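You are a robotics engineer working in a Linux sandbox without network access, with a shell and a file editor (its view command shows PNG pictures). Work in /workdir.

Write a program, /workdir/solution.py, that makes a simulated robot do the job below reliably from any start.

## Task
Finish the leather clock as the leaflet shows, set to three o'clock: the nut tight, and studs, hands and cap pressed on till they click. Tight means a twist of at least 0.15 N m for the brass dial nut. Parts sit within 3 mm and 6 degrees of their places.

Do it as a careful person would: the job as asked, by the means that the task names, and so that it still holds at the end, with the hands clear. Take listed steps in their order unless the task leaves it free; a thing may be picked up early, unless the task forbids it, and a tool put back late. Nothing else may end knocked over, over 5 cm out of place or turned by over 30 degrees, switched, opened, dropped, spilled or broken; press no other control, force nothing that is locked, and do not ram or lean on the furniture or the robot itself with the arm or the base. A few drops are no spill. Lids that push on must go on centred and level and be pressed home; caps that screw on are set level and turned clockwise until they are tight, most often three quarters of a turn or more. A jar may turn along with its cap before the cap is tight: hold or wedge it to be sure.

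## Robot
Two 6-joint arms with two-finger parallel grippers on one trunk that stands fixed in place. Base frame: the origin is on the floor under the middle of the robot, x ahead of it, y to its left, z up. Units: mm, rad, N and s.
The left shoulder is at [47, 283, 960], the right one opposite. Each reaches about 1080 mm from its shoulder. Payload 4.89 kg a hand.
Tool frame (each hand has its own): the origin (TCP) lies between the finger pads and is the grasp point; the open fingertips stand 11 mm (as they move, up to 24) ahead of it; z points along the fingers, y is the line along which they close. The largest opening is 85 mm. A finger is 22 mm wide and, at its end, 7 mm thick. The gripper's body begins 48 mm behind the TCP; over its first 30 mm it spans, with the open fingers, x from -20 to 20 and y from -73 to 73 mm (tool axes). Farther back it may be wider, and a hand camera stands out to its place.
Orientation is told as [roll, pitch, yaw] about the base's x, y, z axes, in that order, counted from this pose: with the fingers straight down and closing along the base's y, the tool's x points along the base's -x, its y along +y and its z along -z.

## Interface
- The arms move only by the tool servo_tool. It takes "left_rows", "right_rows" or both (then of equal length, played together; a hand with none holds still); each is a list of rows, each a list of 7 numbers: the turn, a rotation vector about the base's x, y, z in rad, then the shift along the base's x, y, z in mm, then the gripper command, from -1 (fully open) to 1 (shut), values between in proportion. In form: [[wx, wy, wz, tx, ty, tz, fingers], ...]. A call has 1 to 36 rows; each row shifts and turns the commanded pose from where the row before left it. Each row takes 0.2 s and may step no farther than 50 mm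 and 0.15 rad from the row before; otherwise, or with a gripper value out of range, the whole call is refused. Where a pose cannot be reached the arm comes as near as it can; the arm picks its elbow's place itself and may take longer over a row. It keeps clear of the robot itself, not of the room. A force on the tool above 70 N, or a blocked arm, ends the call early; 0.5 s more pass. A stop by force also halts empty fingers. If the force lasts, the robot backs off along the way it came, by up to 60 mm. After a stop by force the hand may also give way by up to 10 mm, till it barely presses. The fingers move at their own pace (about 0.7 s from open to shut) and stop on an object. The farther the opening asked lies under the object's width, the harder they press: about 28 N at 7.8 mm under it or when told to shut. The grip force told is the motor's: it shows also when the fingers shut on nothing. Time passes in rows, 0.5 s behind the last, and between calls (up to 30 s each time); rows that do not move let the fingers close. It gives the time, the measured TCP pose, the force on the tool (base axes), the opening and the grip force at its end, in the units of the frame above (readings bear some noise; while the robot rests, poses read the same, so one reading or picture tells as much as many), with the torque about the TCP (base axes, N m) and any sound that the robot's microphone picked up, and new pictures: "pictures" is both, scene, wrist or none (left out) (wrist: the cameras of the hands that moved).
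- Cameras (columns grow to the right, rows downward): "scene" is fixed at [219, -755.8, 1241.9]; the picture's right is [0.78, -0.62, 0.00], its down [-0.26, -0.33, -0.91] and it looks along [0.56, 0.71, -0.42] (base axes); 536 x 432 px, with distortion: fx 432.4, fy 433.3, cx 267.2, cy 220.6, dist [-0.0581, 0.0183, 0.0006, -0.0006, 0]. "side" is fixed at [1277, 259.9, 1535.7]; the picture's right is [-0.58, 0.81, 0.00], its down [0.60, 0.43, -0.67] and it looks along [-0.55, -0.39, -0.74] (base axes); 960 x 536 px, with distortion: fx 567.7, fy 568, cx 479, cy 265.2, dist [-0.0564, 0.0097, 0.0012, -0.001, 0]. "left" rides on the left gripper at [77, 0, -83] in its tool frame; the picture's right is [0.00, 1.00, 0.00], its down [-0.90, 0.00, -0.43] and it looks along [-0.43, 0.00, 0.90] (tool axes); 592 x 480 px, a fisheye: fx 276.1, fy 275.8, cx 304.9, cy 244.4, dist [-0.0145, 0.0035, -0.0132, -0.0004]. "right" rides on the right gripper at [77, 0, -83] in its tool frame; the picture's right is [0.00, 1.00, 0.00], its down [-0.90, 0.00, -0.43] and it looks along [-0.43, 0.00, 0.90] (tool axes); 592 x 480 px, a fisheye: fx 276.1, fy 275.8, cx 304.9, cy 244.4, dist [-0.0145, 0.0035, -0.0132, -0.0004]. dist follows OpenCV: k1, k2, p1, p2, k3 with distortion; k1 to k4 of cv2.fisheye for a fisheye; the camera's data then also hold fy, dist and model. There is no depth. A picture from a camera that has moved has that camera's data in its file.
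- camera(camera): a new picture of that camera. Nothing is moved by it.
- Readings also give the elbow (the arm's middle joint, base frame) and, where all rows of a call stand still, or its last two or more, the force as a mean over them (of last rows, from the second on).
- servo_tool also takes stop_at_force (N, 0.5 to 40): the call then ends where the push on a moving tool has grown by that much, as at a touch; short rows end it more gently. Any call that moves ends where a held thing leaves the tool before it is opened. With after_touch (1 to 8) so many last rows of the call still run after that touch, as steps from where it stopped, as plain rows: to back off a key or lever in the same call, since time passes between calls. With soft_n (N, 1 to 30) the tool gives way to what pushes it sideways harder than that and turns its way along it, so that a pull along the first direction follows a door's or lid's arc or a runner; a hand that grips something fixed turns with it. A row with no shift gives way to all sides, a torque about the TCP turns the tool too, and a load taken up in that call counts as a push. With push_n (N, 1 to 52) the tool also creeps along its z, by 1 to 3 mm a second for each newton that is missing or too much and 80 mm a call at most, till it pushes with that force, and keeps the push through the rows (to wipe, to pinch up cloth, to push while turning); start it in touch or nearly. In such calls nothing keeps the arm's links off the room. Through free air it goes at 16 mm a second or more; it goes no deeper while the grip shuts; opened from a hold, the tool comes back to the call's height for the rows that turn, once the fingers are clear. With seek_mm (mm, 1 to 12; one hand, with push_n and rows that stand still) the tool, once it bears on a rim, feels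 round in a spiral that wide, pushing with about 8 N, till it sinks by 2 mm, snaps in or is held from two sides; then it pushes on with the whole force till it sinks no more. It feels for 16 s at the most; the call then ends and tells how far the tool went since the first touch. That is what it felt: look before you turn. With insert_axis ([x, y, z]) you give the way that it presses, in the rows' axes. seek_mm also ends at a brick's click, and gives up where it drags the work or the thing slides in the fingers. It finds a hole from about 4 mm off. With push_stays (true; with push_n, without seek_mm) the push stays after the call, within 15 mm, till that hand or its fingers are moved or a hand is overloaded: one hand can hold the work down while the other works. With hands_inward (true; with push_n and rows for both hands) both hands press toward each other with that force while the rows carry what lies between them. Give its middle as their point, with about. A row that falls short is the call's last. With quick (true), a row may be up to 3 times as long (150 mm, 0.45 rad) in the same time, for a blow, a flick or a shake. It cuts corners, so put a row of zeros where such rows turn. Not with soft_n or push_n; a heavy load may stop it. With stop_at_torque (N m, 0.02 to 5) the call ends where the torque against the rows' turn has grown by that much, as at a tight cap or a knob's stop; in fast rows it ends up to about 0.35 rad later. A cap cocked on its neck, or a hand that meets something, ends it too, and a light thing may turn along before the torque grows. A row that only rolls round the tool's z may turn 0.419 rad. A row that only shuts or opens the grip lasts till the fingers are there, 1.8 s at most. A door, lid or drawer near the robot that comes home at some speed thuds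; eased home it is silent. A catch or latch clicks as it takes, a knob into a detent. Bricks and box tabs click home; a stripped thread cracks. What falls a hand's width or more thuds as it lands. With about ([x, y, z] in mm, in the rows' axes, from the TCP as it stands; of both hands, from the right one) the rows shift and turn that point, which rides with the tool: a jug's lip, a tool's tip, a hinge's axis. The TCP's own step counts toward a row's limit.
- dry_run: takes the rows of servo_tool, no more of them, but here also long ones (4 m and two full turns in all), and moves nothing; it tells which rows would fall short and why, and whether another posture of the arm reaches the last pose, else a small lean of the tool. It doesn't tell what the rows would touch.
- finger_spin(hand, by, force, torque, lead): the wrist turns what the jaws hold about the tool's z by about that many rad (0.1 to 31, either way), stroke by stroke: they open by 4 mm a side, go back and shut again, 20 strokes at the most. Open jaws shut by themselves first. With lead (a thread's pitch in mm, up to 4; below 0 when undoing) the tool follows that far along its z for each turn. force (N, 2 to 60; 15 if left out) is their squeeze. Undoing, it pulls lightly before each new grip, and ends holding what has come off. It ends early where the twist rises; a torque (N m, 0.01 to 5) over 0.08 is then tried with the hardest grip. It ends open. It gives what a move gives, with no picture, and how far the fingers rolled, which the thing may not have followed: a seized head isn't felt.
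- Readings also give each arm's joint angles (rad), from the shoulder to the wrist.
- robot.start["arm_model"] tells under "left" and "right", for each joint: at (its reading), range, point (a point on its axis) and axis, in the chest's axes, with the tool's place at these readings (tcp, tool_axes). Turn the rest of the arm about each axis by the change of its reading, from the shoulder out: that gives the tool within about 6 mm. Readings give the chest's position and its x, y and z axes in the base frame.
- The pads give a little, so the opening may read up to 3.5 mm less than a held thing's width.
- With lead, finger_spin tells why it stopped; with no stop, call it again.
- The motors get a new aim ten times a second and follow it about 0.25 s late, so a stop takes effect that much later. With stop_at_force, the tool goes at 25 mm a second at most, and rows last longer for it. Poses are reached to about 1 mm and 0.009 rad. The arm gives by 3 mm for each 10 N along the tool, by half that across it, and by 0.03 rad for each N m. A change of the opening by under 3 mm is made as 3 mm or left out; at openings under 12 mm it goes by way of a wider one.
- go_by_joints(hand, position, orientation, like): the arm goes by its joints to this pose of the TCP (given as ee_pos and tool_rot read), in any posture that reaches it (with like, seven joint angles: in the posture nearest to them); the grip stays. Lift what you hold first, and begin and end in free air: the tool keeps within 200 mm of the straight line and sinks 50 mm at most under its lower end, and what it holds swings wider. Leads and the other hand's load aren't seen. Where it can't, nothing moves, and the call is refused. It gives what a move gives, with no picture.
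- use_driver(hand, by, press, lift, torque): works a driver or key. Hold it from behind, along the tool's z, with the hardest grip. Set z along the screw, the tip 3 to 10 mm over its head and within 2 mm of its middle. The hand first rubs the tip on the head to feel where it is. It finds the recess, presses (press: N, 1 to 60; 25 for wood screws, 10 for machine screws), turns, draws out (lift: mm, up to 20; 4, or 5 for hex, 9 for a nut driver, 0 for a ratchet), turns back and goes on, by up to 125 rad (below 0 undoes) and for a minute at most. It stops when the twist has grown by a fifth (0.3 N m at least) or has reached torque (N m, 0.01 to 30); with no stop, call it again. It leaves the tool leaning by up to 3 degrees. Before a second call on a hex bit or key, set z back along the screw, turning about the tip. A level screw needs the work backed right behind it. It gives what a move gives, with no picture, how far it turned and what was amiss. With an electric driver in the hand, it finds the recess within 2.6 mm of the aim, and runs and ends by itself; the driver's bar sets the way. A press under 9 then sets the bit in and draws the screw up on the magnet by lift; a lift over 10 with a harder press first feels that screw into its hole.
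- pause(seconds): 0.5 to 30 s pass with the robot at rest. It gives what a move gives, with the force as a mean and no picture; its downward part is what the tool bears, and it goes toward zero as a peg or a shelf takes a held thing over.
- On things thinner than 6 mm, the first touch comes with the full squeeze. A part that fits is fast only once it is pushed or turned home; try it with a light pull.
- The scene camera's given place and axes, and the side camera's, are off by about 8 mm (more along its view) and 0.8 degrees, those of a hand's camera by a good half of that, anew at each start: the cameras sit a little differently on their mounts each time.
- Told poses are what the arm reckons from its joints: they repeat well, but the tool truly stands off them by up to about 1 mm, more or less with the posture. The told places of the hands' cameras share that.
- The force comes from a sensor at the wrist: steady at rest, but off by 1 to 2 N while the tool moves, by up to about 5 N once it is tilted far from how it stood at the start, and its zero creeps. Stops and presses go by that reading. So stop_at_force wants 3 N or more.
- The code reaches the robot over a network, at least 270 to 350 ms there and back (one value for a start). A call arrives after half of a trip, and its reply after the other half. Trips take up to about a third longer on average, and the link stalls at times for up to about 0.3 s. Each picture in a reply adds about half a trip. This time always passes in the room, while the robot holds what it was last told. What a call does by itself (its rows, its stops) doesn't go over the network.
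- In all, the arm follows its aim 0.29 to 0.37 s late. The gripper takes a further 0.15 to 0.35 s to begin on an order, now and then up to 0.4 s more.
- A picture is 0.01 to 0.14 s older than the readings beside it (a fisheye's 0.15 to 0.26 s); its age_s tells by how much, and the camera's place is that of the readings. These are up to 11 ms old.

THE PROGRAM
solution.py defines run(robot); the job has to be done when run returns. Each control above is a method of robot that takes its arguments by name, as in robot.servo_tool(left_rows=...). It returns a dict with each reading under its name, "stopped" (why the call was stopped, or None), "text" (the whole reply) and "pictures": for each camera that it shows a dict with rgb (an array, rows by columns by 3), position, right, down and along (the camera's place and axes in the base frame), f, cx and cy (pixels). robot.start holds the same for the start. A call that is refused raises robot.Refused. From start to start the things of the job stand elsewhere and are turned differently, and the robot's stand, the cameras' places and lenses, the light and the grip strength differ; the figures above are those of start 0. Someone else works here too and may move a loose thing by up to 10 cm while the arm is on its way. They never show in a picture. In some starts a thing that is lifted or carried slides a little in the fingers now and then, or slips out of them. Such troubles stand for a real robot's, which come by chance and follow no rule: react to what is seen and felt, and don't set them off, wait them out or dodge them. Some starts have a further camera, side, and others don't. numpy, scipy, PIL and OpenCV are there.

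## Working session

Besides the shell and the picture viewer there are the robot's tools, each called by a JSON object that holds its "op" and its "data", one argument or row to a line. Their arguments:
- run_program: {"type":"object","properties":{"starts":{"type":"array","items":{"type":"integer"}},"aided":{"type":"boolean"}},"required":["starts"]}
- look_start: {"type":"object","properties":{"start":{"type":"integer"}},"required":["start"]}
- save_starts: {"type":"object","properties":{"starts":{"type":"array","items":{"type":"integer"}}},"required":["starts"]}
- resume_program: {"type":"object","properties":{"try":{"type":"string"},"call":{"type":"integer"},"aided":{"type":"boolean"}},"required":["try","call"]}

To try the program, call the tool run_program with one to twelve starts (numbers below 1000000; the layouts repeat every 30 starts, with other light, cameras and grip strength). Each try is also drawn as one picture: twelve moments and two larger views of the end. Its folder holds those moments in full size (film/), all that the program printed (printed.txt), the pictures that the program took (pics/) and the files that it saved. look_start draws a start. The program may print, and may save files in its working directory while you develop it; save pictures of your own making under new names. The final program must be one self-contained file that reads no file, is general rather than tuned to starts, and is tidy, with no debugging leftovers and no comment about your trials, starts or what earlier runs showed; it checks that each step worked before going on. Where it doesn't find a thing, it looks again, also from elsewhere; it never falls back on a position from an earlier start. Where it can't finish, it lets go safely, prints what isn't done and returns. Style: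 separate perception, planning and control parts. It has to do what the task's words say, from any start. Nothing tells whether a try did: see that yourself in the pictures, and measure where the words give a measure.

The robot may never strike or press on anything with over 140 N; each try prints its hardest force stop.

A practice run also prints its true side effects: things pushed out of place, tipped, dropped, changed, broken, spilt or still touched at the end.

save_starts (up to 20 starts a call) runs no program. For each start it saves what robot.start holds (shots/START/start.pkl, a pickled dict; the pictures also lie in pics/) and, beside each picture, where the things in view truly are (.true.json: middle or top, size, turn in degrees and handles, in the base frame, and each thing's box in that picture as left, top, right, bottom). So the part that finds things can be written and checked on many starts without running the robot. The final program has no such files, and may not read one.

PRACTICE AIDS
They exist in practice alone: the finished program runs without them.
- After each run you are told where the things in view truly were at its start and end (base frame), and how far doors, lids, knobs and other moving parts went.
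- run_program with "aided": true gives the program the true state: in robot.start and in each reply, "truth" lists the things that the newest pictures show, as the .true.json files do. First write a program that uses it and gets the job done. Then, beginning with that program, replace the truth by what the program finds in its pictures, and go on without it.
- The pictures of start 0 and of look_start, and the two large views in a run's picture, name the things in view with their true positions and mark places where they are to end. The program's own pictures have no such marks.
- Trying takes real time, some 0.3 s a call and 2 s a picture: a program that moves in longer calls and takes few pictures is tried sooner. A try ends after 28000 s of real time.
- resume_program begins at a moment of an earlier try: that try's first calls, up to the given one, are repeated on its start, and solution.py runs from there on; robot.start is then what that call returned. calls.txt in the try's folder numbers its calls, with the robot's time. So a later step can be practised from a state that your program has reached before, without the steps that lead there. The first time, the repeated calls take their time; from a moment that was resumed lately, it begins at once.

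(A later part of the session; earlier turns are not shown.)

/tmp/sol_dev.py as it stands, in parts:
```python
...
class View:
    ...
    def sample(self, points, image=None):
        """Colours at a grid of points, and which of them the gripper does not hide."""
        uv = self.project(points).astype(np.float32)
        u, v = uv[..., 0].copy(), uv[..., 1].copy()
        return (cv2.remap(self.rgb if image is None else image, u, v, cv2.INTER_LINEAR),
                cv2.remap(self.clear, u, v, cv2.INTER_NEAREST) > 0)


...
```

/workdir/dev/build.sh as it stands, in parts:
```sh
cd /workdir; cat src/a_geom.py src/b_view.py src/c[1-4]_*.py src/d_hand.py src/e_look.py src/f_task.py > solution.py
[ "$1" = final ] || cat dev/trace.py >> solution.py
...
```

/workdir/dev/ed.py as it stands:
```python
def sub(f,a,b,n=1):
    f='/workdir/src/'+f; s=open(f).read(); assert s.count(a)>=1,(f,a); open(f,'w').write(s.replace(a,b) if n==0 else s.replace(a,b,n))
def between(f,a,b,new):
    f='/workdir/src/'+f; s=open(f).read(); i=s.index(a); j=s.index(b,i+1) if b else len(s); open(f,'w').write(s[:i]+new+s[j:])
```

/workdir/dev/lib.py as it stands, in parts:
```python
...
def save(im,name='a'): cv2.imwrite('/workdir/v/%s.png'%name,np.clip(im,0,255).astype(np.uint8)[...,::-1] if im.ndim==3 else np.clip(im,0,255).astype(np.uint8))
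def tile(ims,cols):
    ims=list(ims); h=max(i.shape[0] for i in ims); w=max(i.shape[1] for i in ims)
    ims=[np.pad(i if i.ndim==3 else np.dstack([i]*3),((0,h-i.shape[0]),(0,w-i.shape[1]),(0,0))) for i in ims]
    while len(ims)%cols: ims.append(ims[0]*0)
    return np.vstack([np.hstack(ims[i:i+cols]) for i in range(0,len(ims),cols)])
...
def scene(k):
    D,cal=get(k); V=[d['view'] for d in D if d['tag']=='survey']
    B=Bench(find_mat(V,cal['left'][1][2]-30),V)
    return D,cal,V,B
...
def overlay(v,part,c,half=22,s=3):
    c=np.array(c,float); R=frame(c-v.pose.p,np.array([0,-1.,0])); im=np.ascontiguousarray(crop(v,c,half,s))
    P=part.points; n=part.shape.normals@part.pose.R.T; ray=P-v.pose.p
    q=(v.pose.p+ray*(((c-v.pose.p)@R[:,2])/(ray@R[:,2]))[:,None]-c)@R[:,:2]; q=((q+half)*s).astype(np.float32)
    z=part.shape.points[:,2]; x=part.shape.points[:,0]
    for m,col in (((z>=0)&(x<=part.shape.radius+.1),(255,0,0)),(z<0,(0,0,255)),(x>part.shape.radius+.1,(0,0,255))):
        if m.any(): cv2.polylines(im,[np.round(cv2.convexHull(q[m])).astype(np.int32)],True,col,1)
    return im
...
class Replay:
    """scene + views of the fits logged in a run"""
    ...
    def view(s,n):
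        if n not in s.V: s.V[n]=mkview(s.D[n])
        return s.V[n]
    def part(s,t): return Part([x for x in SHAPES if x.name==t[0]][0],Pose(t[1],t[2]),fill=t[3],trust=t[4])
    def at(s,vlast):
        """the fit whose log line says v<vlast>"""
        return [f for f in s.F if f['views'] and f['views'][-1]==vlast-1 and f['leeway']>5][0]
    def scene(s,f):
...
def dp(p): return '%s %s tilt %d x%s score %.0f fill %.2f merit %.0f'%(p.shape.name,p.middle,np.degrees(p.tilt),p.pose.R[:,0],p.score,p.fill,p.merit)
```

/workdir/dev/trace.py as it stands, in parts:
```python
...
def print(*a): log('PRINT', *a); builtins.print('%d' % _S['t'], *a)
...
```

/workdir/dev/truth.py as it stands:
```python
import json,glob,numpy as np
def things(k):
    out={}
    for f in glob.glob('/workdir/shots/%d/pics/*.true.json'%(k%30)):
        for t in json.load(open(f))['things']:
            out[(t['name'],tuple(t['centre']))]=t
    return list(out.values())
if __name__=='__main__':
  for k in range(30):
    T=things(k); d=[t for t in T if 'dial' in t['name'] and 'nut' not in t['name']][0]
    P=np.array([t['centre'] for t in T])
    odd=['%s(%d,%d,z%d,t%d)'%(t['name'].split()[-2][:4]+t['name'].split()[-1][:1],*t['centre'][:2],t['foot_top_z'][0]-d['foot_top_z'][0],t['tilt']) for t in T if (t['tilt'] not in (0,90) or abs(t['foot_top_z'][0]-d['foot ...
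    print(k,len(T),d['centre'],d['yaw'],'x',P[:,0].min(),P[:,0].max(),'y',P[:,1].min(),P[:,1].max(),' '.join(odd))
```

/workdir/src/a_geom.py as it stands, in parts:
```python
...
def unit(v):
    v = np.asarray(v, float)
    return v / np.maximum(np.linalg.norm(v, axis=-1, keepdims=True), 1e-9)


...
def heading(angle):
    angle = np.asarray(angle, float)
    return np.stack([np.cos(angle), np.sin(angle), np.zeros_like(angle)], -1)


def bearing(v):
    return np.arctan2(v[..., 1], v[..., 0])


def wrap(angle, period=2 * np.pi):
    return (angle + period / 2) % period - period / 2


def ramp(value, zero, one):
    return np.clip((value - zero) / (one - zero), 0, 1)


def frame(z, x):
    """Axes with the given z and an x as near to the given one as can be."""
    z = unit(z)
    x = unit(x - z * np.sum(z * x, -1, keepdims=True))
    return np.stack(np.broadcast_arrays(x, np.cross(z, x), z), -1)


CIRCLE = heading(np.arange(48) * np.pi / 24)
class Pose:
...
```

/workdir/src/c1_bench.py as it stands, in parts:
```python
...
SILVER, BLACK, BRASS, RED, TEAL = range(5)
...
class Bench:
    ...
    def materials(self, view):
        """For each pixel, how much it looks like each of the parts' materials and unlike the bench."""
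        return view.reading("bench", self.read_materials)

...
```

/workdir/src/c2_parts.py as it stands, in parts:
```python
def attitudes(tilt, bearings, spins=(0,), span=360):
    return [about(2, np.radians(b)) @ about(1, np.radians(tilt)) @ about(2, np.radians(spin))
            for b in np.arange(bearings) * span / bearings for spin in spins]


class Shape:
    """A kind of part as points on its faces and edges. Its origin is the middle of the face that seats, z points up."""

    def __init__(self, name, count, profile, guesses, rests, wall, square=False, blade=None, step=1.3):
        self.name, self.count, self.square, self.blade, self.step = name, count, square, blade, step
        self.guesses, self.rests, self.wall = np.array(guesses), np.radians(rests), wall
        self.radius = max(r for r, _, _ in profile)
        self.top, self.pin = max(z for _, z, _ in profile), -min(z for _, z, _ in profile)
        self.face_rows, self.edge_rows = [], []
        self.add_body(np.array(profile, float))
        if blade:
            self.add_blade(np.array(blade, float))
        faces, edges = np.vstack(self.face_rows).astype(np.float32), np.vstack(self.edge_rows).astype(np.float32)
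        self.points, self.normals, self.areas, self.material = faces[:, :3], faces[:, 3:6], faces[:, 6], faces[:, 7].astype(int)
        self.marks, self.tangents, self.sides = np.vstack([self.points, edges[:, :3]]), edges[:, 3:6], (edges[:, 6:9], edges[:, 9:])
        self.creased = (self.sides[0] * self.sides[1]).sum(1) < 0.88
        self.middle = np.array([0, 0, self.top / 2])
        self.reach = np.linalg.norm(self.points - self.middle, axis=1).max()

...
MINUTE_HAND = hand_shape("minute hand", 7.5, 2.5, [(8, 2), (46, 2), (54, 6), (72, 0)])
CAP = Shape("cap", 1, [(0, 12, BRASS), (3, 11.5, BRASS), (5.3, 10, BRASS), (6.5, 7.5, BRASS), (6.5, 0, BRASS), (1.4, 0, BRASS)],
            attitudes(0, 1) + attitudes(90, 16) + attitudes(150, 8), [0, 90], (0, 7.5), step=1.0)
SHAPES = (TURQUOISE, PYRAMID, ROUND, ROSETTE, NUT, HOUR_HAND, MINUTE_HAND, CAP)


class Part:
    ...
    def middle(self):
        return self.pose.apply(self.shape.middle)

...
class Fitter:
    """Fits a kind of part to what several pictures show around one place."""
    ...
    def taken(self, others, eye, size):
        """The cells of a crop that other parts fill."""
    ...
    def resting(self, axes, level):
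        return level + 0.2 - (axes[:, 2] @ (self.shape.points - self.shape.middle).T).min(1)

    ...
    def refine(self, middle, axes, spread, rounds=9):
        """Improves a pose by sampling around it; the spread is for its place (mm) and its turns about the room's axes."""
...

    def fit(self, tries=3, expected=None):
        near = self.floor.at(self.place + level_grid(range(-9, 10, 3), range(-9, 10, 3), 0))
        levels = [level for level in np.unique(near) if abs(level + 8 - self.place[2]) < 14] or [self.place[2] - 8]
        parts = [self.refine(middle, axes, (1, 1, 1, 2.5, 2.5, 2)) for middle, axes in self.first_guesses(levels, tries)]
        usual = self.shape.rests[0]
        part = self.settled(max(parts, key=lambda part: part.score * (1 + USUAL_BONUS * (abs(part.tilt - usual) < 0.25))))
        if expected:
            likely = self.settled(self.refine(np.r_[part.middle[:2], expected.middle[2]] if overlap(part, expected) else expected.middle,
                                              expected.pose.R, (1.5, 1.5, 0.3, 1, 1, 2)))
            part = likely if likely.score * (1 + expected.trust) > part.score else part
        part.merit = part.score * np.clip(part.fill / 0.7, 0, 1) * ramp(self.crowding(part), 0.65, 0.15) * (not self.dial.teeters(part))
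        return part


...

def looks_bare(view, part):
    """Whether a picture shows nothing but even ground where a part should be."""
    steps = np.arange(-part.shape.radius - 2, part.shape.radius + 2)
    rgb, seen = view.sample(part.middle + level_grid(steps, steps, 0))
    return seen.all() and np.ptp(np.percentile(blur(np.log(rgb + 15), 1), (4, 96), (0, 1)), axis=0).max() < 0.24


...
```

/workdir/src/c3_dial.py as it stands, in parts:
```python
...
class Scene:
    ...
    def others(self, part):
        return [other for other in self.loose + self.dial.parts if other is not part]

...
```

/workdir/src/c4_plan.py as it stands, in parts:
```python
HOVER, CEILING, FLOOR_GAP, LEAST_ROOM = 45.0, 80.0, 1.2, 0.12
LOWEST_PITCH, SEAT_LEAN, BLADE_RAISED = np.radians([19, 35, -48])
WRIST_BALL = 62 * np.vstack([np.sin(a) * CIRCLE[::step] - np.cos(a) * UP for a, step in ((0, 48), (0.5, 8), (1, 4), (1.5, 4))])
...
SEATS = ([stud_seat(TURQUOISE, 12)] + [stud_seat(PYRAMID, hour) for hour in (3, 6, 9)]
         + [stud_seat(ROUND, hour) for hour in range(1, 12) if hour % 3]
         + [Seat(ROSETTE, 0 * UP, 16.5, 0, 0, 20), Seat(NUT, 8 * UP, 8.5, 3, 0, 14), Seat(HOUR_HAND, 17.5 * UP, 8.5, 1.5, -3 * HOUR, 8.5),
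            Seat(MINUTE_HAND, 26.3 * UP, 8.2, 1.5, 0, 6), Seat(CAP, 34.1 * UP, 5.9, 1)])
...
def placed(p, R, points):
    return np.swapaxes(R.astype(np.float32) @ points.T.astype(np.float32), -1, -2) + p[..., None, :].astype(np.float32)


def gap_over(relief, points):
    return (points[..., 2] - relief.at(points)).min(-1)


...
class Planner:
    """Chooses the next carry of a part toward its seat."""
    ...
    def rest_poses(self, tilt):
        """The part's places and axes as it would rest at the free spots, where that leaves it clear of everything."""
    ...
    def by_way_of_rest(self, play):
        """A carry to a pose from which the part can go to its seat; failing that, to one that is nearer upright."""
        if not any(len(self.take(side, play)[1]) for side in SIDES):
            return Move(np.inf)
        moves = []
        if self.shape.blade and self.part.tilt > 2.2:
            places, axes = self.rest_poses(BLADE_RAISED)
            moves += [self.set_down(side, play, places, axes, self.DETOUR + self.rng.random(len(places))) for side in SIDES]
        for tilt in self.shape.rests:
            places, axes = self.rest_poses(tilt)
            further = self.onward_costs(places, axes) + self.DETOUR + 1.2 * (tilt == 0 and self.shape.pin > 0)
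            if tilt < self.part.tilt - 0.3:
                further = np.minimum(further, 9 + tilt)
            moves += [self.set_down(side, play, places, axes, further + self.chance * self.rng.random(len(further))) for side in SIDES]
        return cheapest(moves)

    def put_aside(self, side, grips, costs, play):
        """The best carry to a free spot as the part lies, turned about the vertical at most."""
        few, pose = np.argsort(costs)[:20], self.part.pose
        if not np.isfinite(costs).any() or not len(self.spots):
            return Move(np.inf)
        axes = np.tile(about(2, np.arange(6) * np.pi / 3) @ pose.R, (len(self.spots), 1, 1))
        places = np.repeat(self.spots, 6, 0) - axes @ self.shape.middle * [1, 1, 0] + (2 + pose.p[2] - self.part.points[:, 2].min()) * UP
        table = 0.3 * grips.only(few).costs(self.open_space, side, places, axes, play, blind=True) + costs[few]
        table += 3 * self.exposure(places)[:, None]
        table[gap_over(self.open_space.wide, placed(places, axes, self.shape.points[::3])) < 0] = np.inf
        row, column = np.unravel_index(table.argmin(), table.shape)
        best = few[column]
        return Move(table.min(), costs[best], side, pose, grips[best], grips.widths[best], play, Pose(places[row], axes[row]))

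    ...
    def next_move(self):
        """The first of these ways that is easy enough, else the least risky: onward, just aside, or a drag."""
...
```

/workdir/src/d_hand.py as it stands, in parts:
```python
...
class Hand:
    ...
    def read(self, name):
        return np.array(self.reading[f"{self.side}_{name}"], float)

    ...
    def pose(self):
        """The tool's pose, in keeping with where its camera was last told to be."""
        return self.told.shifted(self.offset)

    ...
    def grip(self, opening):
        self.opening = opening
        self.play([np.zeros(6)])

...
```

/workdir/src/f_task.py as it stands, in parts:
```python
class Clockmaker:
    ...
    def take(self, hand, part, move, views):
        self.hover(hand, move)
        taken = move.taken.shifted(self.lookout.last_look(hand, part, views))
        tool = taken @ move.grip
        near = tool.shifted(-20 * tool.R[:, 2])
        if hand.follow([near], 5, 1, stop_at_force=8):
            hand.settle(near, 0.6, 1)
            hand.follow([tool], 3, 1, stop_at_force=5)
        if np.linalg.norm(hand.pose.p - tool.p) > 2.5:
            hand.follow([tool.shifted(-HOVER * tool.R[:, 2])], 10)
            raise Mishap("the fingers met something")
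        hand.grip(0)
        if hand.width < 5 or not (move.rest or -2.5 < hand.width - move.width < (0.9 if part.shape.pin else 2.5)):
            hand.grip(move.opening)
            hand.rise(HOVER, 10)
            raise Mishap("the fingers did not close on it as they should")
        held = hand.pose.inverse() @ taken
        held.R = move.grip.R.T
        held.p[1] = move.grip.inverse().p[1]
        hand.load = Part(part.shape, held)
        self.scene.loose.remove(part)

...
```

View /workdir/v/a.png

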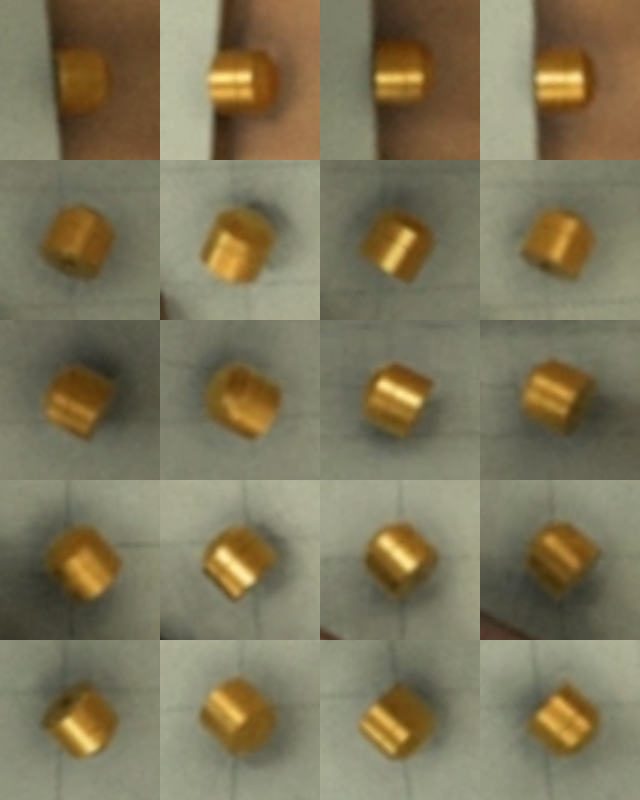

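```bash
cd /workdir && for r in runs/02[3-6]*; do sed -n '/SEAT cap/,$p' $r/log.txt | grep -E "held" | head -1 | awk '{printf "%s ", $NF}'; done; echo; cat > /tmp/p2.py <<'EOF'
exec(open('/workdir/dev/lib.py').read())
R=Replay('026_start63'); ims=[]
for vl in (199,211,223,244):
    f=R.at(vl); p=R.part(f['fit'])
    ims+=[overlay(R.view(n),p,p.middle,12,9) for n in f['views']+[vl]]
save(tile(ims,4))
EOF
python /tmp/p2.py
```

```text
12.90 12.70 12.90 12.80 12.80 12.90 12.80 12.70 12.70 12.80 12.80 12.80 12.70 13.00 12.90 12.90 sed: can't read runs/024_start12/log.txt: No such file or directory
```

View /workdir/v/a.png

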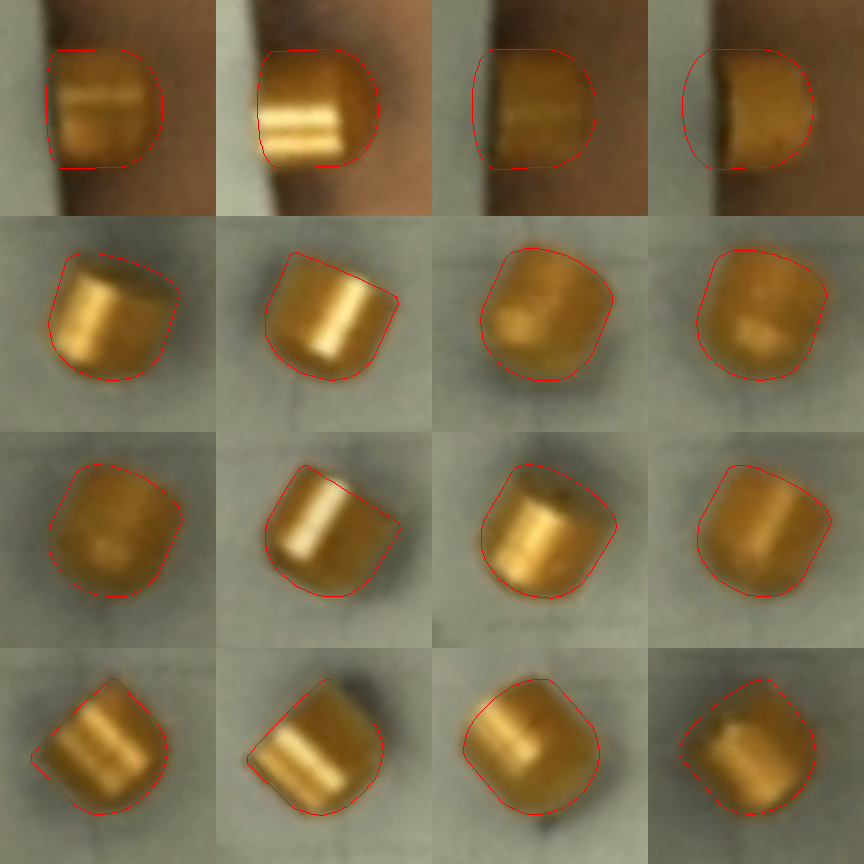

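```bash
cd /workdir && cat > /tmp/p3.py <<'EOF'
exec(open('/workdir/dev/lib.py').read())
def mk(prof): return Shape("cap", 1, [(r,z,BRASS) for r,z in prof], CAP.guesses, [0, 90], (0, 9), step=1.0)
shapes=[CAP, mk([(0,12),(3.3,11.6),(5.6,10.5),(6.5,9),(6.5,0),(1.4,0)]), mk([(0,12),(3,11.5),(5.3,10.3),(6.5,9),(6.5,0),(1.4,0)])]
def test(R,f):
    sc,part,views=R.scene(f); fit=R.part(f['fit']); out=[]
    lev=sc.floor.at(fit.middle)
    for sh in shapes:
        F=Fitter(sh,np.r_[fit.middle[:2],lev+8],views,sc,sc.others(part),3)
        up=F.refine(np.r_[fit.middle[:2],F.resting(np.eye(3)[None],lev)[0]],np.eye(3),(.7,.7,0,0,0,0),7).score
        ly=[]
        for ax in attitudes(90,8):
            p=F.refine(np.r_[fit.middle[:2],F.resting(ax[None],lev)[0]],ax,(.7,.7,0,0,0,1.5),7); ly.append((p.score,bearing(p.pose.R[:,2])))
        b=max(ly); opp=max(s for s,a in ly if abs(wrap(a-b[1]))>0.9)
        out.append('up %3.0f lie %3.0f (b%4d) other %3.0f'%(up,b[0],np.degrees(b[1]),opp))
    R.V={}
    return ' | '.join(out)
if sys.argv[1]=='a':
    R=Replay('026_start63')
    for vl in (203,211,223,244,273,305,347,358,369,388): print(vl,test(R,R.at(vl)),flush=True)
else:
    for run in ['026_start69','026_start70','026_start73','026_start74','026_start75','025_start31','025_start34','025_start35','025_start42','025_start57']:
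        R=Replay(run); f=[f for f in R.F if f['fit'][0]=='cap' and f['leeway']>5][-1]; print(run,test(R,f),flush=True)
EOF
export OMP_NUM_THREADS=1 OPENBLAS_NUM_THREADS=1; python /tmp/p3.py a > /tmp/o1 & python /tmp/p3.py b > /tmp/o2; wait; cat /tmp/o1 /tmp/o2
```

```text
203 up 160 lie 169 (b -30) other 166 | up 184 lie 171 (b -31) other 169 | up 164 lie 168 (b -30) other 164
211 up 150 lie 166 (b 158) other 156 | up 173 lie 163 (b 157) other 159 | up 154 lie 162 (b 157) other 155
223 up 142 lie 158 (b 150) other 154 | up 166 lie 156 (b 150) other 156 | up 145 lie 155 (b 150) other 150
244 up 144 lie 164 (b-136) other 147 | up 166 lie 163 (b-136) other 148 | up 148 lie 160 (b-136) other 144
273 up 159 lie 180 (b-132) other 175 | up 188 lie 184 (b-133) other 182 | up 174 lie 176 (b -35) other 176
305 up 142 lie 159 (b 122) other 148 | up 166 lie 156 (b 123) other 148 | up 145 lie 156 (b 124) other 144
347 up 149 lie 157 (b  61) other 149 | up 167 lie 152 (b  61) other 148 | up 148 lie 153 (b  62) other 145
358 up 140 lie 153 (b  44) other 151 | up 159 lie 154 (b -43) other 154 | up 139 lie 152 (b  45) other 152
369 up 153 lie 172 (b -43) other 171 | up 178 lie 174 (b -44) other 170 | up 162 lie 171 (b-134) other 167
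388 up 145 lie 158 (b-119) other 154 | up 166 lie 158 (b-119) other 155 | up 149 lie 157 (b-121) other 150
026_start69 up 181 lie 165 (b -26) other 165 | up 204 lie 163 (b  -4) other 162 | up 182 lie 160 (b  83) other 160
026_start70 up 192 lie 163 (b  28) other 161 | up 209 lie 161 (b  24) other 160 | up 186 lie 158 (b  24) other 158
026_start73 up 189 lie 162 (b -29) other 158 | up 209 lie 159 (b -46) other 158 | up 184 lie 156 (b-119) other 155
026_start74 up 202 lie 159 (b -47) other 159 | up 215 lie 160 (b-123) other 158 | up 190 lie 157 (b-120) other 154
026_start75 up 178 lie 158 (b-155) other 157 | up 198 lie 157 (b-151) other 154 | up 178 lie 154 (b-152) other 151
025_start31 up 191 lie 160 (b -21) other 159 | up 208 lie 159 (b-128) other 158 | up 192 lie 159 (b -50) other 157
025_start34 up 180 lie 167 (b-118) other 163 | up 205 lie 166 (b-117) other 162 | up 181 lie 163 (b-118) other 159
025_start35 up 178 lie 161 (b -29) other 158 | up 193 lie 161 (b -44) other 161 | up 178 lie 157 (b -27) other 156
025_start42 up 180 lie 160 (b-117) other 157 | up 203 lie 160 (b-108) other 156 | up 178 lie 156 (b-116) other 154
025_start57 up 150 lie 130 (b 127) other 129 | up 167 lie 127 (b 127) other 126 | up 143 lie 125 (b-117) other 124
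```

```bash
cd /workdir && cat > /tmp/e3.py <<'EOF'
exec(open('/workdir/dev/ed.py').read())
s=open('/workdir/src/c2_parts.py').read()
i=s.index('CAP = Shape('); j=s.index('SHAPES = (')
s=s[:i]+'''CAP = Shape(
    "cap", 1, [(r, z, BRASS) for r, z in ((0, 12), (3, 11.5), (5.3, 10.3), (6.5, 9), (6.5, 0), (1.4, 0))],
    attitudes(0, 1) + attitudes(90, 16) + attitudes(180, 1), [0, 90, 180], (0, 8), step=1.0)
'''+s[j:]
s=s.replace('def looks_bare(','''def by_outline(part, views, scene):
    """The cap in that one of its resting attitudes whose outline the pictures show; unchanged where they show none clearly."""
    shape, radii = part.shape, np.arange(12, 3, -0.25)[:, None, None]
    axes = np.array(attitudes(0, 1) + attitudes(90, 72) + attitudes(180, 1))
    points = (shape.marks - shape.middle) @ np.swapaxes(axes, 1, 2)
    lifts = scene.floor.at(part.middle) - part.middle[2] - points[..., 2].min(1)
    terms, misses = [], []
    for view in views:
        rays = CIRCLE @ frame(part.middle - view.pose.p, heading(0)).T
        brass, _ = view.sample(part.middle + radii * rays, scene.materials(view)[..., BRASS].copy())
        rim = rays * (3 + 0.25 * np.maximum.accumulate(ramp(brass, 0.2, 0.7)).sum(0))[:, None]
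        misses.append((rim @ rays.T).max(0) - (points @ rays.T).max(1) - lifts[:, None] * rays[:, 2])
        terms.append(np.c_[rays[:, :2], np.ones(len(rays))])
    terms, misses = np.vstack(terms), np.hstack(misses).T
    shifts = np.linalg.lstsq(terms, misses, rcond=None)[0]
    errors = (misses - terms @ shifts).std(0)
    best = errors.argmin()
    DBG(errors, shifts[:, best], axes[best])
    if len(views) < 2 or errors[best] > 0.45:
        return part
    part.pose = Pose(part.middle + np.r_[shifts[:2, best], lifts[best]] - axes[best] @ shape.middle, axes[best])
    return part


def looks_bare(''')
open('/workdir/src/c2_parts.py','w').write(s)
EOF
python /tmp/e3.py; cat > /tmp/p3.py <<'EOF'
exec(open('/workdir/dev/lib.py').read())
def DBG(e,s,ax):
    b=1+e[1:73].argmin(); far=[i for i in range(1,73) if abs(wrap((i-b)*np.pi/36))>0.9]
    print('up %.2f lie %.2f (b%4d) other %.2f down %.2f'%(e[0],e[b],wrap((b-1)*np.pi/36)*57.3,e[far].min(),e[73]),s)
def test(R,f):
    sc,part,views=R.scene(f); fit=R.part(f['fit']); print('%3d b%4d z%.0f'%(np.degrees(fit.tilt),np.degrees(bearing(fit.pose.R[:,2])),fit.middle[2]),end=' '); by_outline(fit,views,sc); R.V={}
if sys.argv[1]=='a':
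    R=Replay('026_start63')
    for vl in (194,199,203,207,211,223,244,269,273,277,305,347,358,369,388): print(vl,end=' '); test(R,R.at(vl))
else:
    for run in ['026_start69','026_start70','026_start73','026_start74','026_start75','025_start31','025_start34','025_start35','025_start42','025_start57','023_start0','023_start2','023_start7','023_start11','023_start19']:
        R=Replay(run); f=[f for f in R.F if f['fit'][0]=='cap' and f['leeway']>5][-1]; print(run,end=' '); test(R,f)
EOF
export OMP_NUM_THREADS=1 OPENBLAS_NUM_THREADS=1; python /tmp/p3.py a > /tmp/o1 & python /tmp/p3.py b > /tmp/o2; wait; cat /tmp/o1 /tmp/o2
```

```text
194   9 b 157 z744 up 1.38 lie 0.82 (b -90) other 0.96 down 0.93 [ 0.31 -1.1  -0.31]
199  90 b -88 z742 up 1.19 lie 0.69 (b -85) other 0.84 down 0.90 [-0.03  0.09 -0.23]
203  89 b -28 z750 up 0.78 lie 0.41 (b -30) other 0.44 down 0.36 [-0.77  0.54 -0.47]
207  89 b 155 z750 up 0.87 lie 0.34 (b 150) other 0.47 down 0.54 [-0.2   0.1  -0.49]
211  90 b 158 z750 up 0.92 lie 0.38 (b 160) other 0.50 down 0.46 [-0.26  0.   -0.56]
223  90 b 150 z750 up 0.91 lie 0.32 (b 150) other 0.49 down 0.52 [-0.17 -0.08 -0.51]
244  90 b-137 z750 up 0.91 lie 0.38 (b-135) other 0.57 down 0.44 [ 0.01 -0.17 -0.58]
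269  90 b-179 z750 up 1.06 lie 0.71 (b  85) other 0.72 down 0.52 [ 1.08  0.12 -0.36]
273 159 b -67 z750 up 1.26 lie 0.83 (b -25) other 0.83 down 0.57 [-0.11  0.48 -0.08]
277  90 b  60 z750 up 0.94 lie 0.35 (b  60) other 0.52 down 0.51 [ 0.16  0.11 -0.6 ]
305  90 b 122 z750 up 0.96 lie 0.36 (b 125) other 0.55 down 0.49 [-0.17  0.14 -0.65]
347   0 b  60 z750 up 0.78 lie 0.42 (b  65) other 0.58 down 0.58 [ 0.5   1.2  -0.57]
358   0 b 165 z750 up 0.90 lie 0.42 (b  45) other 0.49 down 0.62 [ 0.41  0.89 -0.49]
369   0 b  86 z750 up 0.91 lie 0.36 (b-135) other 0.48 down 0.42 [-0.78 -0.72 -0.44]
388  90 b-118 z750 up 0.92 lie 0.37 (b-120) other 0.53 down 0.53 [-0.04 -0.15 -0.65]
026_start69   0 b  31 z749 up 1.13 lie 1.01 (b 120) other 1.01 down 1.11 [-0.81  0.14 -0.14]
026_start70   0 b  21 z750 up 0.44 lie 0.60 (b  30) other 0.61 down 0.61 [ 0.1  -0.05 -0.53]
026_start73   0 b -48 z750 up 0.40 lie 0.58 (b -20) other 0.60 down 0.55 [-0.02  0.03 -0.63]
026_start74   0 b -23 z750 up 0.27 lie 0.67 (b -50) other 0.68 down 0.73 [-0.02  0.01 -0.6 ]
026_start75   0 b -22 z749 up 0.59 lie 0.62 (b -60) other 0.64 down 0.62 [-0.12  0.07 -0.4 ]
025_start31   0 b -14 z741 up 0.37 lie 0.65 (b -45) other 0.67 down 0.71 [-0.03  0.04 -0.41]
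025_start34   0 b-152 z750 up 0.58 lie 0.50 (b 110) other 0.51 down 0.40 [ 0.04  0.03 -0.47]
025_start35   0 b  -6 z741 up 0.60 lie 0.54 (b 135) other 0.55 down 0.65 [-0.98  0.99 -0.37]
025_start42   0 b -28 z750 up 0.53 lie 0.53 (b  -5) other 0.55 down 0.45 [-0.07 -0.04 -0.6 ]
025_start57   0 b-153 z749 up 0.54 lie 0.59 (b-100) other 0.59 down 0.53 [ 0.09 -0.08 -0.97]
023_start0   0 b -66 z750 up 0.55 lie 0.55 (b -45) other 0.57 down 0.43 [-0.17  0.03 -0.58]
023_start2   0 b  41 z741 up 0.45 lie 0.63 (b-145) other 0.64 down 0.67 [-0.01  0.06 -0.53]
023_start7   0 b 119 z750 up 0.45 lie 0.55 (b -60) other 0.56 down 0.52 [-0.1   0.03 -0.46]
023_start11   0 b -65 z750 up 0.50 lie 0.58 (b  35) other 0.59 down 0.49 [ 0.05  0.21 -0.54]
023_start19   0 b -83 z741 up 1.35 lie 1.13 (b -95) other 1.19 down 1.17 [ 0.11 -0.1   0.67]
```

```bash
cd /workdir && cat > /tmp/p4.py <<'EOF'
exec(open('/workdir/dev/lib.py').read())
ims=[]
for run,vl in (('026_start63',211),('026_start63',273),('025_start34',0),('023_start0',0),('026_start69',0)):
    R=Replay(run); f=R.at(vl) if vl else [f for f in R.F if f['fit'][0]=='cap' and f['leeway']>5][-1]
    sc,part,views=R.scene(f); p=R.part(f['fit'])
    for v in views:
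        ims.append(overlay(v,p,p.middle,12,6))
    for v in views:
        c=p.middle; F=frame(c-v.pose.p,np.array([0,-1.,0])); a=np.arange(-12,12,1/6)
        ims.append(255*v.sample(c+a[None,:,None]*F[:,0]+a[:,None,None]*F[:,1],sc.materials(v)[...,BRASS].copy())[0])
save(tile(ims,6))
EOF
python /tmp/p4.py
```

```text
(no output)
```

View /workdir/v/a.png

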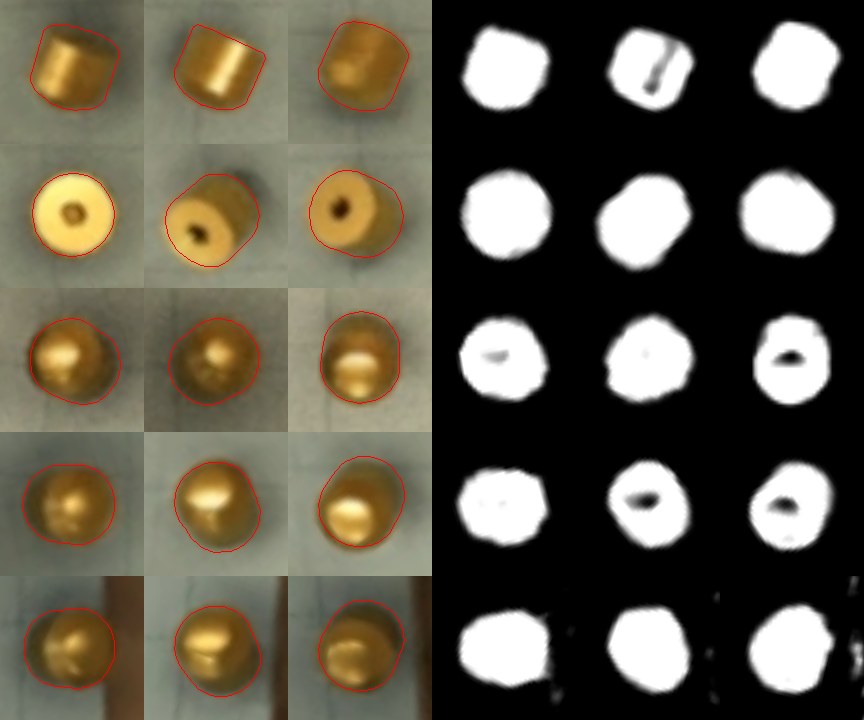

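```bash
cd /workdir && cat > /tmp/e4.py <<'EOF'
exec(open('/workdir/dev/ed.py').read())
s=open('/workdir/src/c2_parts.py').read()
i=s.index('def by_outline('); j=s.index('def looks_bare(')
s=s[:i]+s[j:]
s=s.replace('''(6.5, 9), (6.5, 0), (1.4, 0))],
    attitudes(0, 1) + attitudes(90, 16) + attitudes(180, 1), [0, 90, 180], (0, 8), step=1.0)''','''(6.5, 9), (6.5, 0), (1.4, 0), (1.4, 0.3))],
    attitudes(0, 1) + attitudes(90, 12) + attitudes(159, 6), [0, 90], (0, 8), step=1.0)''')
s=s.replace('''    def fit(self, tries=3, expected=None):''','''    def best_resting(self, part):
        """The best of all attitudes in a fit's place, for a part that looks much the same however it lies."""
        heights = self.resting(self.shape.guesses, self.floor.at(part.middle))
        fits = [self.refine(np.r_[part.middle[:2], height], axes, (0.7, 0.7, 0, 0, 0, 1.5), 7) for height, axes in zip(heights, self.shape.guesses)]
        return max(fits + [part], key=lambda fit: fit.score * (0.8 if fit is part else 0.96 if fit.tilt < 0.1 else 1))

    def fit(self, tries=3, expected=None):''')
s=s.replace('''            part = likely if likely.score * (1 + expected.trust) > part.score else part
''','''            part = likely if likely.score * (1 + expected.trust) > part.score else part
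            part = self.best_resting(part) if self.shape is CAP else part
''')
open('/workdir/src/c2_parts.py','w').write(s)
EOF
python /tmp/e4.py; cat > /tmp/p3.py <<'EOF'
exec(open('/workdir/dev/lib.py').read())
def test(R,f):
    sc,part,views=R.scene(f); fit=R.part(f['fit']); lev=sc.floor.at(fit.middle)
    F=Fitter(CAP,np.r_[fit.middle[:2],lev+8],views,sc,sc.others(part),3)
    fs=[F.refine(np.r_[fit.middle[:2],h],ax,(.7,.7,0,0,0,1.5),7) for h,ax in zip(F.resting(CAP.guesses,lev),CAP.guesses)]
    ly=[(p.score,bearing(p.pose.R[:,2])) for p in fs[1:13]]; b=max(ly); o=max(x for x in ly if abs(wrap(x[1]-b[1]))>0.9)
    print('was %3d b%4d | up %3.0f lie %3.0f (b%4d) other %3.0f (b%4d) down %3.0f'%(np.degrees(fit.tilt),np.degrees(bearing(fit.pose.R[:,2])),fs[0].score,b[0],np.degrees(b[1]),o[0],np.degrees(o[1]),max(p.score for p in fs[13:]))); R.V={}
if sys.argv[1]=='a':
    R=Replay('026_start63')
    for vl in (194,199,203,207,211,223,244,269,273,277,305,347,358,369,388): print(vl,end=' '); test(R,R.at(vl))
else:
    for run in ['026_start69','026_start70','026_start73','026_start74','026_start75','025_start31','025_start34','025_start35','025_start42','025_start57','023_start0','023_start2','023_start7','023_start11','023_start19']:
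        R=Replay(run); f=[f for f in R.F if f['fit'][0]=='cap' and f['leeway']>5][-1]; print(run,end=' '); test(R,f)
EOF
export OMP_NUM_THREADS=1 OPENBLAS_NUM_THREADS=1; python /tmp/p3.py a > /tmp/o1 & python /tmp/p3.py b > /tmp/o2; wait; cat /tmp/o1 /tmp/o2
```

```text
194 was   9 b 157 | up 136 lie 154 (b -91) other 146 (b  -4) down 142
199 was  90 b -88 | up 128 lie 150 (b -87) other 133 (b 177) down 133
203 was  89 b -28 | up 165 lie 170 (b -30) other 169 (b  59) down 161
207 was  89 b 155 | up 157 lie 166 (b 155) other 162 (b  58) down 148
211 was  90 b 158 | up 156 lie 163 (b 157) other 158 (b  61) down 146
223 was  90 b 150 | up 145 lie 156 (b 150) other 154 (b-121) down 138
244 was  90 b-137 | up 149 lie 161 (b-136) other 147 (b -40) down 143
269 was  90 b-179 | up 177 lie 176 (b  86) other 169 (b -20) down 196
273 was 159 b -67 | up 174 lie 179 (b-134) other 177 (b -35) down 212
277 was  90 b  60 | up 142 lie 150 (b  61) other 143 (b 153) down 133
305 was  90 b 122 | up 146 lie 157 (b 123) other 147 (b  25) down 138
347 was   0 b  60 | up 148 lie 155 (b  61) other 148 (b -31) down 136
358 was   0 b 165 | up 139 lie 154 (b -44) other 154 (b  45) down 140
369 was   0 b  86 | up 163 lie 173 (b-134) other 170 (b -43) down 158
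388 was  90 b-118 | up 149 lie 160 (b-120) other 153 (b -25) down 150
026_start69 was   0 b  31 | up 183 lie 162 (b -18) other 162 (b  77) down 150
026_start70 was   0 b  21 | up 186 lie 161 (b  21) other 159 (b-142) down 147
026_start73 was   0 b -48 | up 184 lie 158 (b-120) other 157 (b -47) down 144
026_start74 was   0 b -23 | up 190 lie 159 (b-120) other 157 (b -59) down 140
026_start75 was   0 b -22 | up 179 lie 157 (b-152) other 153 (b -73) down 144
025_start31 was   0 b -14 | up 193 lie 161 (b -50) other 159 (b  47) down 146
025_start34 was   0 b-152 | up 181 lie 164 (b-118) other 160 (b 141) down 157
025_start35 was   0 b  -6 | up 179 lie 159 (b -28) other 158 (b-131) down 152
025_start42 was   0 b -28 | up 178 lie 158 (b-116) other 156 (b -31) down 147
025_start57 was   0 b-153 | up 143 lie 127 (b 122) other 127 (b-117) down 113
023_start0 was   0 b -66 | up 172 lie 155 (b -46) other 154 (b-136) down 143
023_start2 was   0 b  41 | up 169 lie 146 (b-152) other 144 (b 119) down 139
023_start7 was   0 b 119 | up 197 lie 171 (b -60) other 170 (b  46) down 158
023_start11 was   0 b -65 | up 190 lie 166 (b -62) other 164 (b  40) down 152
023_start19 was   0 b -83 | up 198 lie 177 (b -41) other 174 (b-135) down 174
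```

```bash
cd /workdir && sed -i "1a CAP.creased |= (np.abs(unit(CAP.tangents)[:,2])>0.99)" /tmp/p3.py && export OMP_NUM_THREADS=1 OPENBLAS_NUM_THREADS=1; python /tmp/p3.py a > /tmp/o1 & python /tmp/p3.py b > /tmp/o2; wait; cat /tmp/o1 /tmp/o2
```

```text
194 was   9 b 157 | up 134 lie 178 (b -90) other 163 (b  93) down 140
199 was  90 b -88 | up 128 lie 168 (b -88) other 147 (b  92) down 133
203 was  89 b -28 | up 163 lie 208 (b -29) other 200 (b 152) down 165
207 was  89 b 155 | up 156 lie 199 (b 153) other 191 (b -28) down 152
211 was  90 b 158 | up 153 lie 196 (b 157) other 187 (b -27) down 150
223 was  90 b 150 | up 144 lie 191 (b 150) other 180 (b -26) down 141
244 was  90 b-137 | up 148 lie 195 (b-137) other 171 (b  41) down 147
269 was  90 b-179 | up 179 lie 189 (b-176) other 188 (b  87) down 202
273 was 159 b -67 | up 172 lie 195 (b -37) other 194 (b-131) down 217
277 was  90 b  60 | up 142 lie 179 (b  60) other 167 (b-121) down 135
305 was  90 b 122 | up 145 lie 195 (b 123) other 180 (b -56) down 141
347 was   0 b  60 | up 148 lie 192 (b  62) other 174 (b-119) down 140
358 was   0 b 165 | up 139 lie 192 (b  45) other 175 (b-135) down 140
369 was   0 b  86 | up 161 lie 209 (b-134) other 199 (b  46) down 162
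388 was  90 b-118 | up 149 lie 200 (b-121) other 183 (b  58) down 153
026_start69 was   0 b  31 | up 185 lie 176 (b  88) other 176 (b -45) down 155
026_start70 was   0 b  21 | up 191 lie 176 (b 129) other 174 (b -85) down 152
026_start73 was   0 b -48 | up 190 lie 173 (b -48) other 170 (b-119) down 150
026_start74 was   0 b -23 | up 196 lie 173 (b -49) other 169 (b 119) down 147
026_start75 was   0 b -22 | up 183 lie 175 (b -66) other 163 (b 116) down 149
025_start31 was   0 b -14 | up 193 lie 171 (b -49) other 169 (b  47) down 147
025_start34 was   0 b-152 | up 184 lie 177 (b-127) other 176 (b 143) down 162
025_start35 was   0 b  -6 | up 180 lie 172 (b -48) other 171 (b-123) down 152
025_start42 was   0 b -28 | up 184 lie 173 (b -25) other 172 (b-133) down 155
025_start57 was   0 b-153 | up 146 lie 140 (b 133) other 139 (b-117) down 120
023_start0 was   0 b -66 | up 174 lie 174 (b -46) other 166 (b-132) down 150
023_start2 was   0 b  41 | up 170 lie 161 (b 119) other 161 (b -51) down 144
023_start7 was   0 b 119 | up 200 lie 188 (b -60) other 184 (b  46) down 164
023_start11 was   0 b -65 | up 195 lie 179 (b  35) other 179 (b-120) down 158
023_start19 was   0 b -83 | up 201 lie 189 (b -37) other 188 (b-137) down 176
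```

```bash
cd /workdir && cat > /tmp/e5.py <<'EOF'
exec(open('/workdir/dev/ed.py').read())
sub('c2_parts.py','square=False, blade=None, step=1.3):','square=False, blade=None, streaked=False, step=1.3):')
sub('c2_parts.py','''        self.creased = (self.sides[0] * self.sides[1]).sum(1) < 0.88
''','''        self.creased = ((self.sides[0] * self.sides[1]).sum(1) < 0.88) | streaked & (np.abs(unit(self.tangents)[:, 2]) > 0.99)
''')
sub('c2_parts.py','[0, 90], (0, 8), step=1.0)','[0, 90], (0, 8), streaked=True, step=1.0)')
sub('c2_parts.py','(0.8 if fit is part else 0.96 if fit.tilt < 0.1 else 1))','(0.72 if fit is part else 0.9 if abs(fit.tilt - np.pi / 2) < 0.1 else 1))')
sub('c4_plan.py','LOWEST_PITCH, SEAT_LEAN, BLADE_RAISED = np.radians([19, 35, -48])','LOWEST_PITCH, SEAT_LEAN, BLADE_RAISED, ON_ITS_RIM = np.radians([19, 35, -48, 30])')
sub('c4_plan.py','''        if self.shape.blade and self.part.tilt > 2.2:
            places, axes = self.rest_poses(BLADE_RAISED)
            moves +=''','''        if self.part.tilt > 2.2 if self.shape.blade else not self.shape.pin and 0.8 < self.part.tilt < 2.2:
            places, axes = self.rest_poses(BLADE_RAISED if self.shape.blade else ON_ITS_RIM)
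            moves +=''')
sub('c4_plan.py','''        """A carry to a pose from which the part can go to its seat; failing that, to one that is nearer upright."""''',
'''        """A carry to a pose from which the part can go to its seat, or falls upright; failing that, to one that is nearer upright."""''')
sub('c4_plan.py','''        table[gap_over(self.open_space.wide, placed(places, axes, self.shape.points[::3])) < 0] = np.inf
''','''        table += 5 * (np.linalg.norm(places - self.part.middle, axis=1, keepdims=True) < 60) * (self.seat is not None)
        table[gap_over(self.open_space.wide, placed(places, axes, self.shape.points[::3])) < 0] = np.inf
''')
sub('f_task.py','''(0.9 if part.shape.pin else 2.5)''','''(0.9 if part.shape.pin or part.shape is CAP else 2.5)''')
EOF
python /tmp/e5.py; cat > /tmp/p1.py <<'EOF'
exec(open('/workdir/dev/lib.py').read())
R=Replay('026_start63')
for vl in (194,199,203,207,227,273,369):
    f=R.at(vl); sc,part,views=R.scene(f)
    fit=Fitter(CAP,np.r_[part.middle[:2],part.points[:,2].min()+8],views,sc,sc.others(part),9).fit(expected=part); part.pose=fit.pose
    m=Planner(sc,part,SEATS[-1],0.0,'right').next_move(); T=m.taken@m.grip
    print(vl,dp(fit),'|',m.side,'cost %.1f risk %.1f el %d lean %d w %d'%(m.cost,m.risk,np.degrees(np.arcsin(-T.R[2,2])),np.degrees(np.arccos(-m.grip.R[2,2])),m.width), m.rest and (m.rest.p,int(np.degrees(np.arccos(m.rest.R[2,2])))))
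EOF
python /tmp/p1.py; sed -n '/SEAT minute/,$p' runs/026_start66/log.txt | cut -c1-140 | head -40; sed -n '1,/SEAT/p' runs/026_start66/log.txt | cut -c1-140
```

```text
194 cap [ 916.1  -428.49  741.52] tilt 90 x[-0. -0. -1.] score 177 fill 0.95 merit 177 | right cost 5.0 risk 2.7 el 90 lean 90 w 13 (array([ 744.67, -389.97,  746.96]), 29)
199 cap [ 917.41 -428.73  741.52] tilt 90 x[ 0. -0. -1.] score 168 fill 0.90 merit 168 | right cost 4.7 risk 2.9 el 39 lean 40 w 13 (array([ 947.51, -305.31,  746.96]), 29)
203 cap [ 937.34 -381.94  750.02] tilt 90 x[ 0. -0. -1.] score 208 fill 1.12 merit 208 | right cost 3.8 risk 1.4 el 90 lean 90 w 13 (array([ 743.17, -390.37,  746.96]), 29)
207 cap [ 938.91 -380.41  750.02] tilt 90 x[-0.  0. -1.] score 199 fill 1.06 merit 199 | right cost 2.9 risk 0.7 el 90 lean 90 w 13 (array([ 744.67, -389.97,  746.96]), 29)
227 cap [ 941.14 -381.54  750.02] tilt 90 x[ 0. -0. -1.] score 211 fill 1.11 merit 211 | right cost 3.7 risk 1.4 el 90 lean 90 w 13 (array([ 744.67, -389.97,  746.96]), 29)
273 cap [ 937.76 -382.02  749.68] tilt 158 x[-0.53  0.77 -0.36] score 216 fill 1.16 merit 216 | right cost 13.7 risk 0.9 el 78 lean 150 w 13 (array([ 935.06, -385.97,  753.25]), 90)
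369 cap [ 737.82 -236.58  750.02] tilt 90 x[-0. -0. -1.] score 209 fill 1.11 merit 209 | right cost 3.0 risk 0.7 el 90 lean 90 w 13 (array([ 782.5 , -294.4 ,  746.96]), 29)
 2107 c706 SEAT minute hand real 2493 MB 463 375
 2120 c712   fit minute hand [ 933.7 -372.5  747.8] tilt 0 b98 fill 0.96 merit 552 moved 0.8  v181
 2120 c712   move right cost 0.76 risk 0.70 el 80 lean 10 w 15.00 23.00 seat 
 2134 c716   last look [-0.1 -0.8  0. ] offset [-0.2  1.   0. ] v182
 2143 c720   held [-3.3 -0.  26.8] vs plan [0.3 0.  0.4] w 14.80
 2174 c727   in at [ 0.3 -0.3  2.1] tool [ 0.4 -0.   0.1] gap 1.50 pecks 0 w 14.80 v183
 2185 c733   turn error -0.50 v185
 2194 c734     follow  err [ 1.2  0.5 -1.2] tool [0.6 1.3 1.1] dF [-0.5  0.4 -0.7] 
 2206 c739     follow 22 err [-0.3  0.2  8.6] tool [-2.7 -0.2 -8.2] dF [-4.1 -2.1 16.2] 
 2208 c740   pushed 22 height None
 2222 c748   found 1 v190
 2222 c748       minute hand [833.9 -11.3 781.4] tilt 94 b152 fill 0.29 merit 32 
 2232 c750   find_dial [790.8  10.9 773.6] 359.32 v191
 2282 c776     follow  err [-1.2 -1.7  1.1] tool [ 0.6  2.  -1. ] dF [ 0.6  0.1 -1.6] 
 2313 c799   found 1 v215
 2313 c799       minute hand [834.3 -12.6 782.8] tilt 91 b171 fill 0.34 merit 43 
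 2347 c806   fit minute hand [834.3 -11.  782.6] tilt 94 b133 fill 0.52 merit 97 moved 1.6  v218
 2362 c814   found 0 v222
 2370 c816   find_dial [790.2  11.2 773.6] 359.26 v223
 2381 c818     follow  err [1.1 1.8 1. ] tool [ 2.3 -0.5 -0.5] dF [-0.5  0.4  0.4] 
 2420 c842     follow  err [1.9 0.1 0.7] tool [-1.9  0.1 -0.7] dF [-0.3 -0.6 -0.5] 
 2460 c866   found 0 v247
 2475 c868   find_dial [790.7   8.5 773.6] -0.77 v248
 2569 c918   found 1 v272
 2569 c918       minute hand [833.6 -12.1 782.8] tilt 85 b171 fill 0.50 merit 84 
 2590 c919     follow  err [ 1.8 -0.9  0.2] tool [-1.8 -0.9 -0.2] dF [-0.4  0.6  0.4] 
 2604 c925   fit minute hand [834.3 -11.  782.8] tilt 93 b134 fill 0.52 merit 99 moved 1.2  v275
 2619 c933   found 0 v279
 2627 c935   find_dial [790.3  11.  773.6] 359.23 v280
 2716 c985   found 1 v304
 2716 c985       minute hand [940.8 510.1 739.3] tilt 0 b25 fill 0.51 merit 22 
 2744 c991   fit minute hand [981.5 551.9 741.4] tilt 19 b103 fill 0.42 merit 0 moved 58.4  v307
 2758 c999   found 0 v311
 2769 c1001   find_dial [790.7   9.4 773.6] 359.22 v312
 2829 c1028     follow  err [-1.7 -0.9  0.5] tool [-0.5  1.8 -0.6] dF [ 0.3 -0.4 -1. ] 
 2861 c1051   found 1 v336
 2861 c1051       minute hand [981.7 510.4 739.3] tilt 0 b88 fill 0.58 merit 31 
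 2890 c1057   fit minute hand [977.9 561.  739.3] tilt 0 b82 fill 0.42 merit 0 moved 50.8  v339
 2905 c1065   found 0 v343
 2915 c1067   find_dial [790.3   9.1 773.6] 359.21 v344
   38 c14     follow  err [ 0.2 -1.9 -0.1] tool [-0.2 -1.9  0.1] dF [-0.8 -0.2 -0.5] 
  110 c51     follow  err [-1.1 -1.2  0.9] tool [ 1.1 -1.2 -0.9] dF [-0.6  0.8  0.9] 
  161 c77   find_dial [790.2   9.9 773.6] 359.27 v37
  161 c77   found 17 v37
  161 c77 KNOWN 17 dial [790.2   9.9 773.6] 359.27 mat [625.2  11.9 743.6] -0.77 edge 585.16 real 334
  161 c77 SEAT turquoise stud at 12 o'clock real 334 MB 369 369
```

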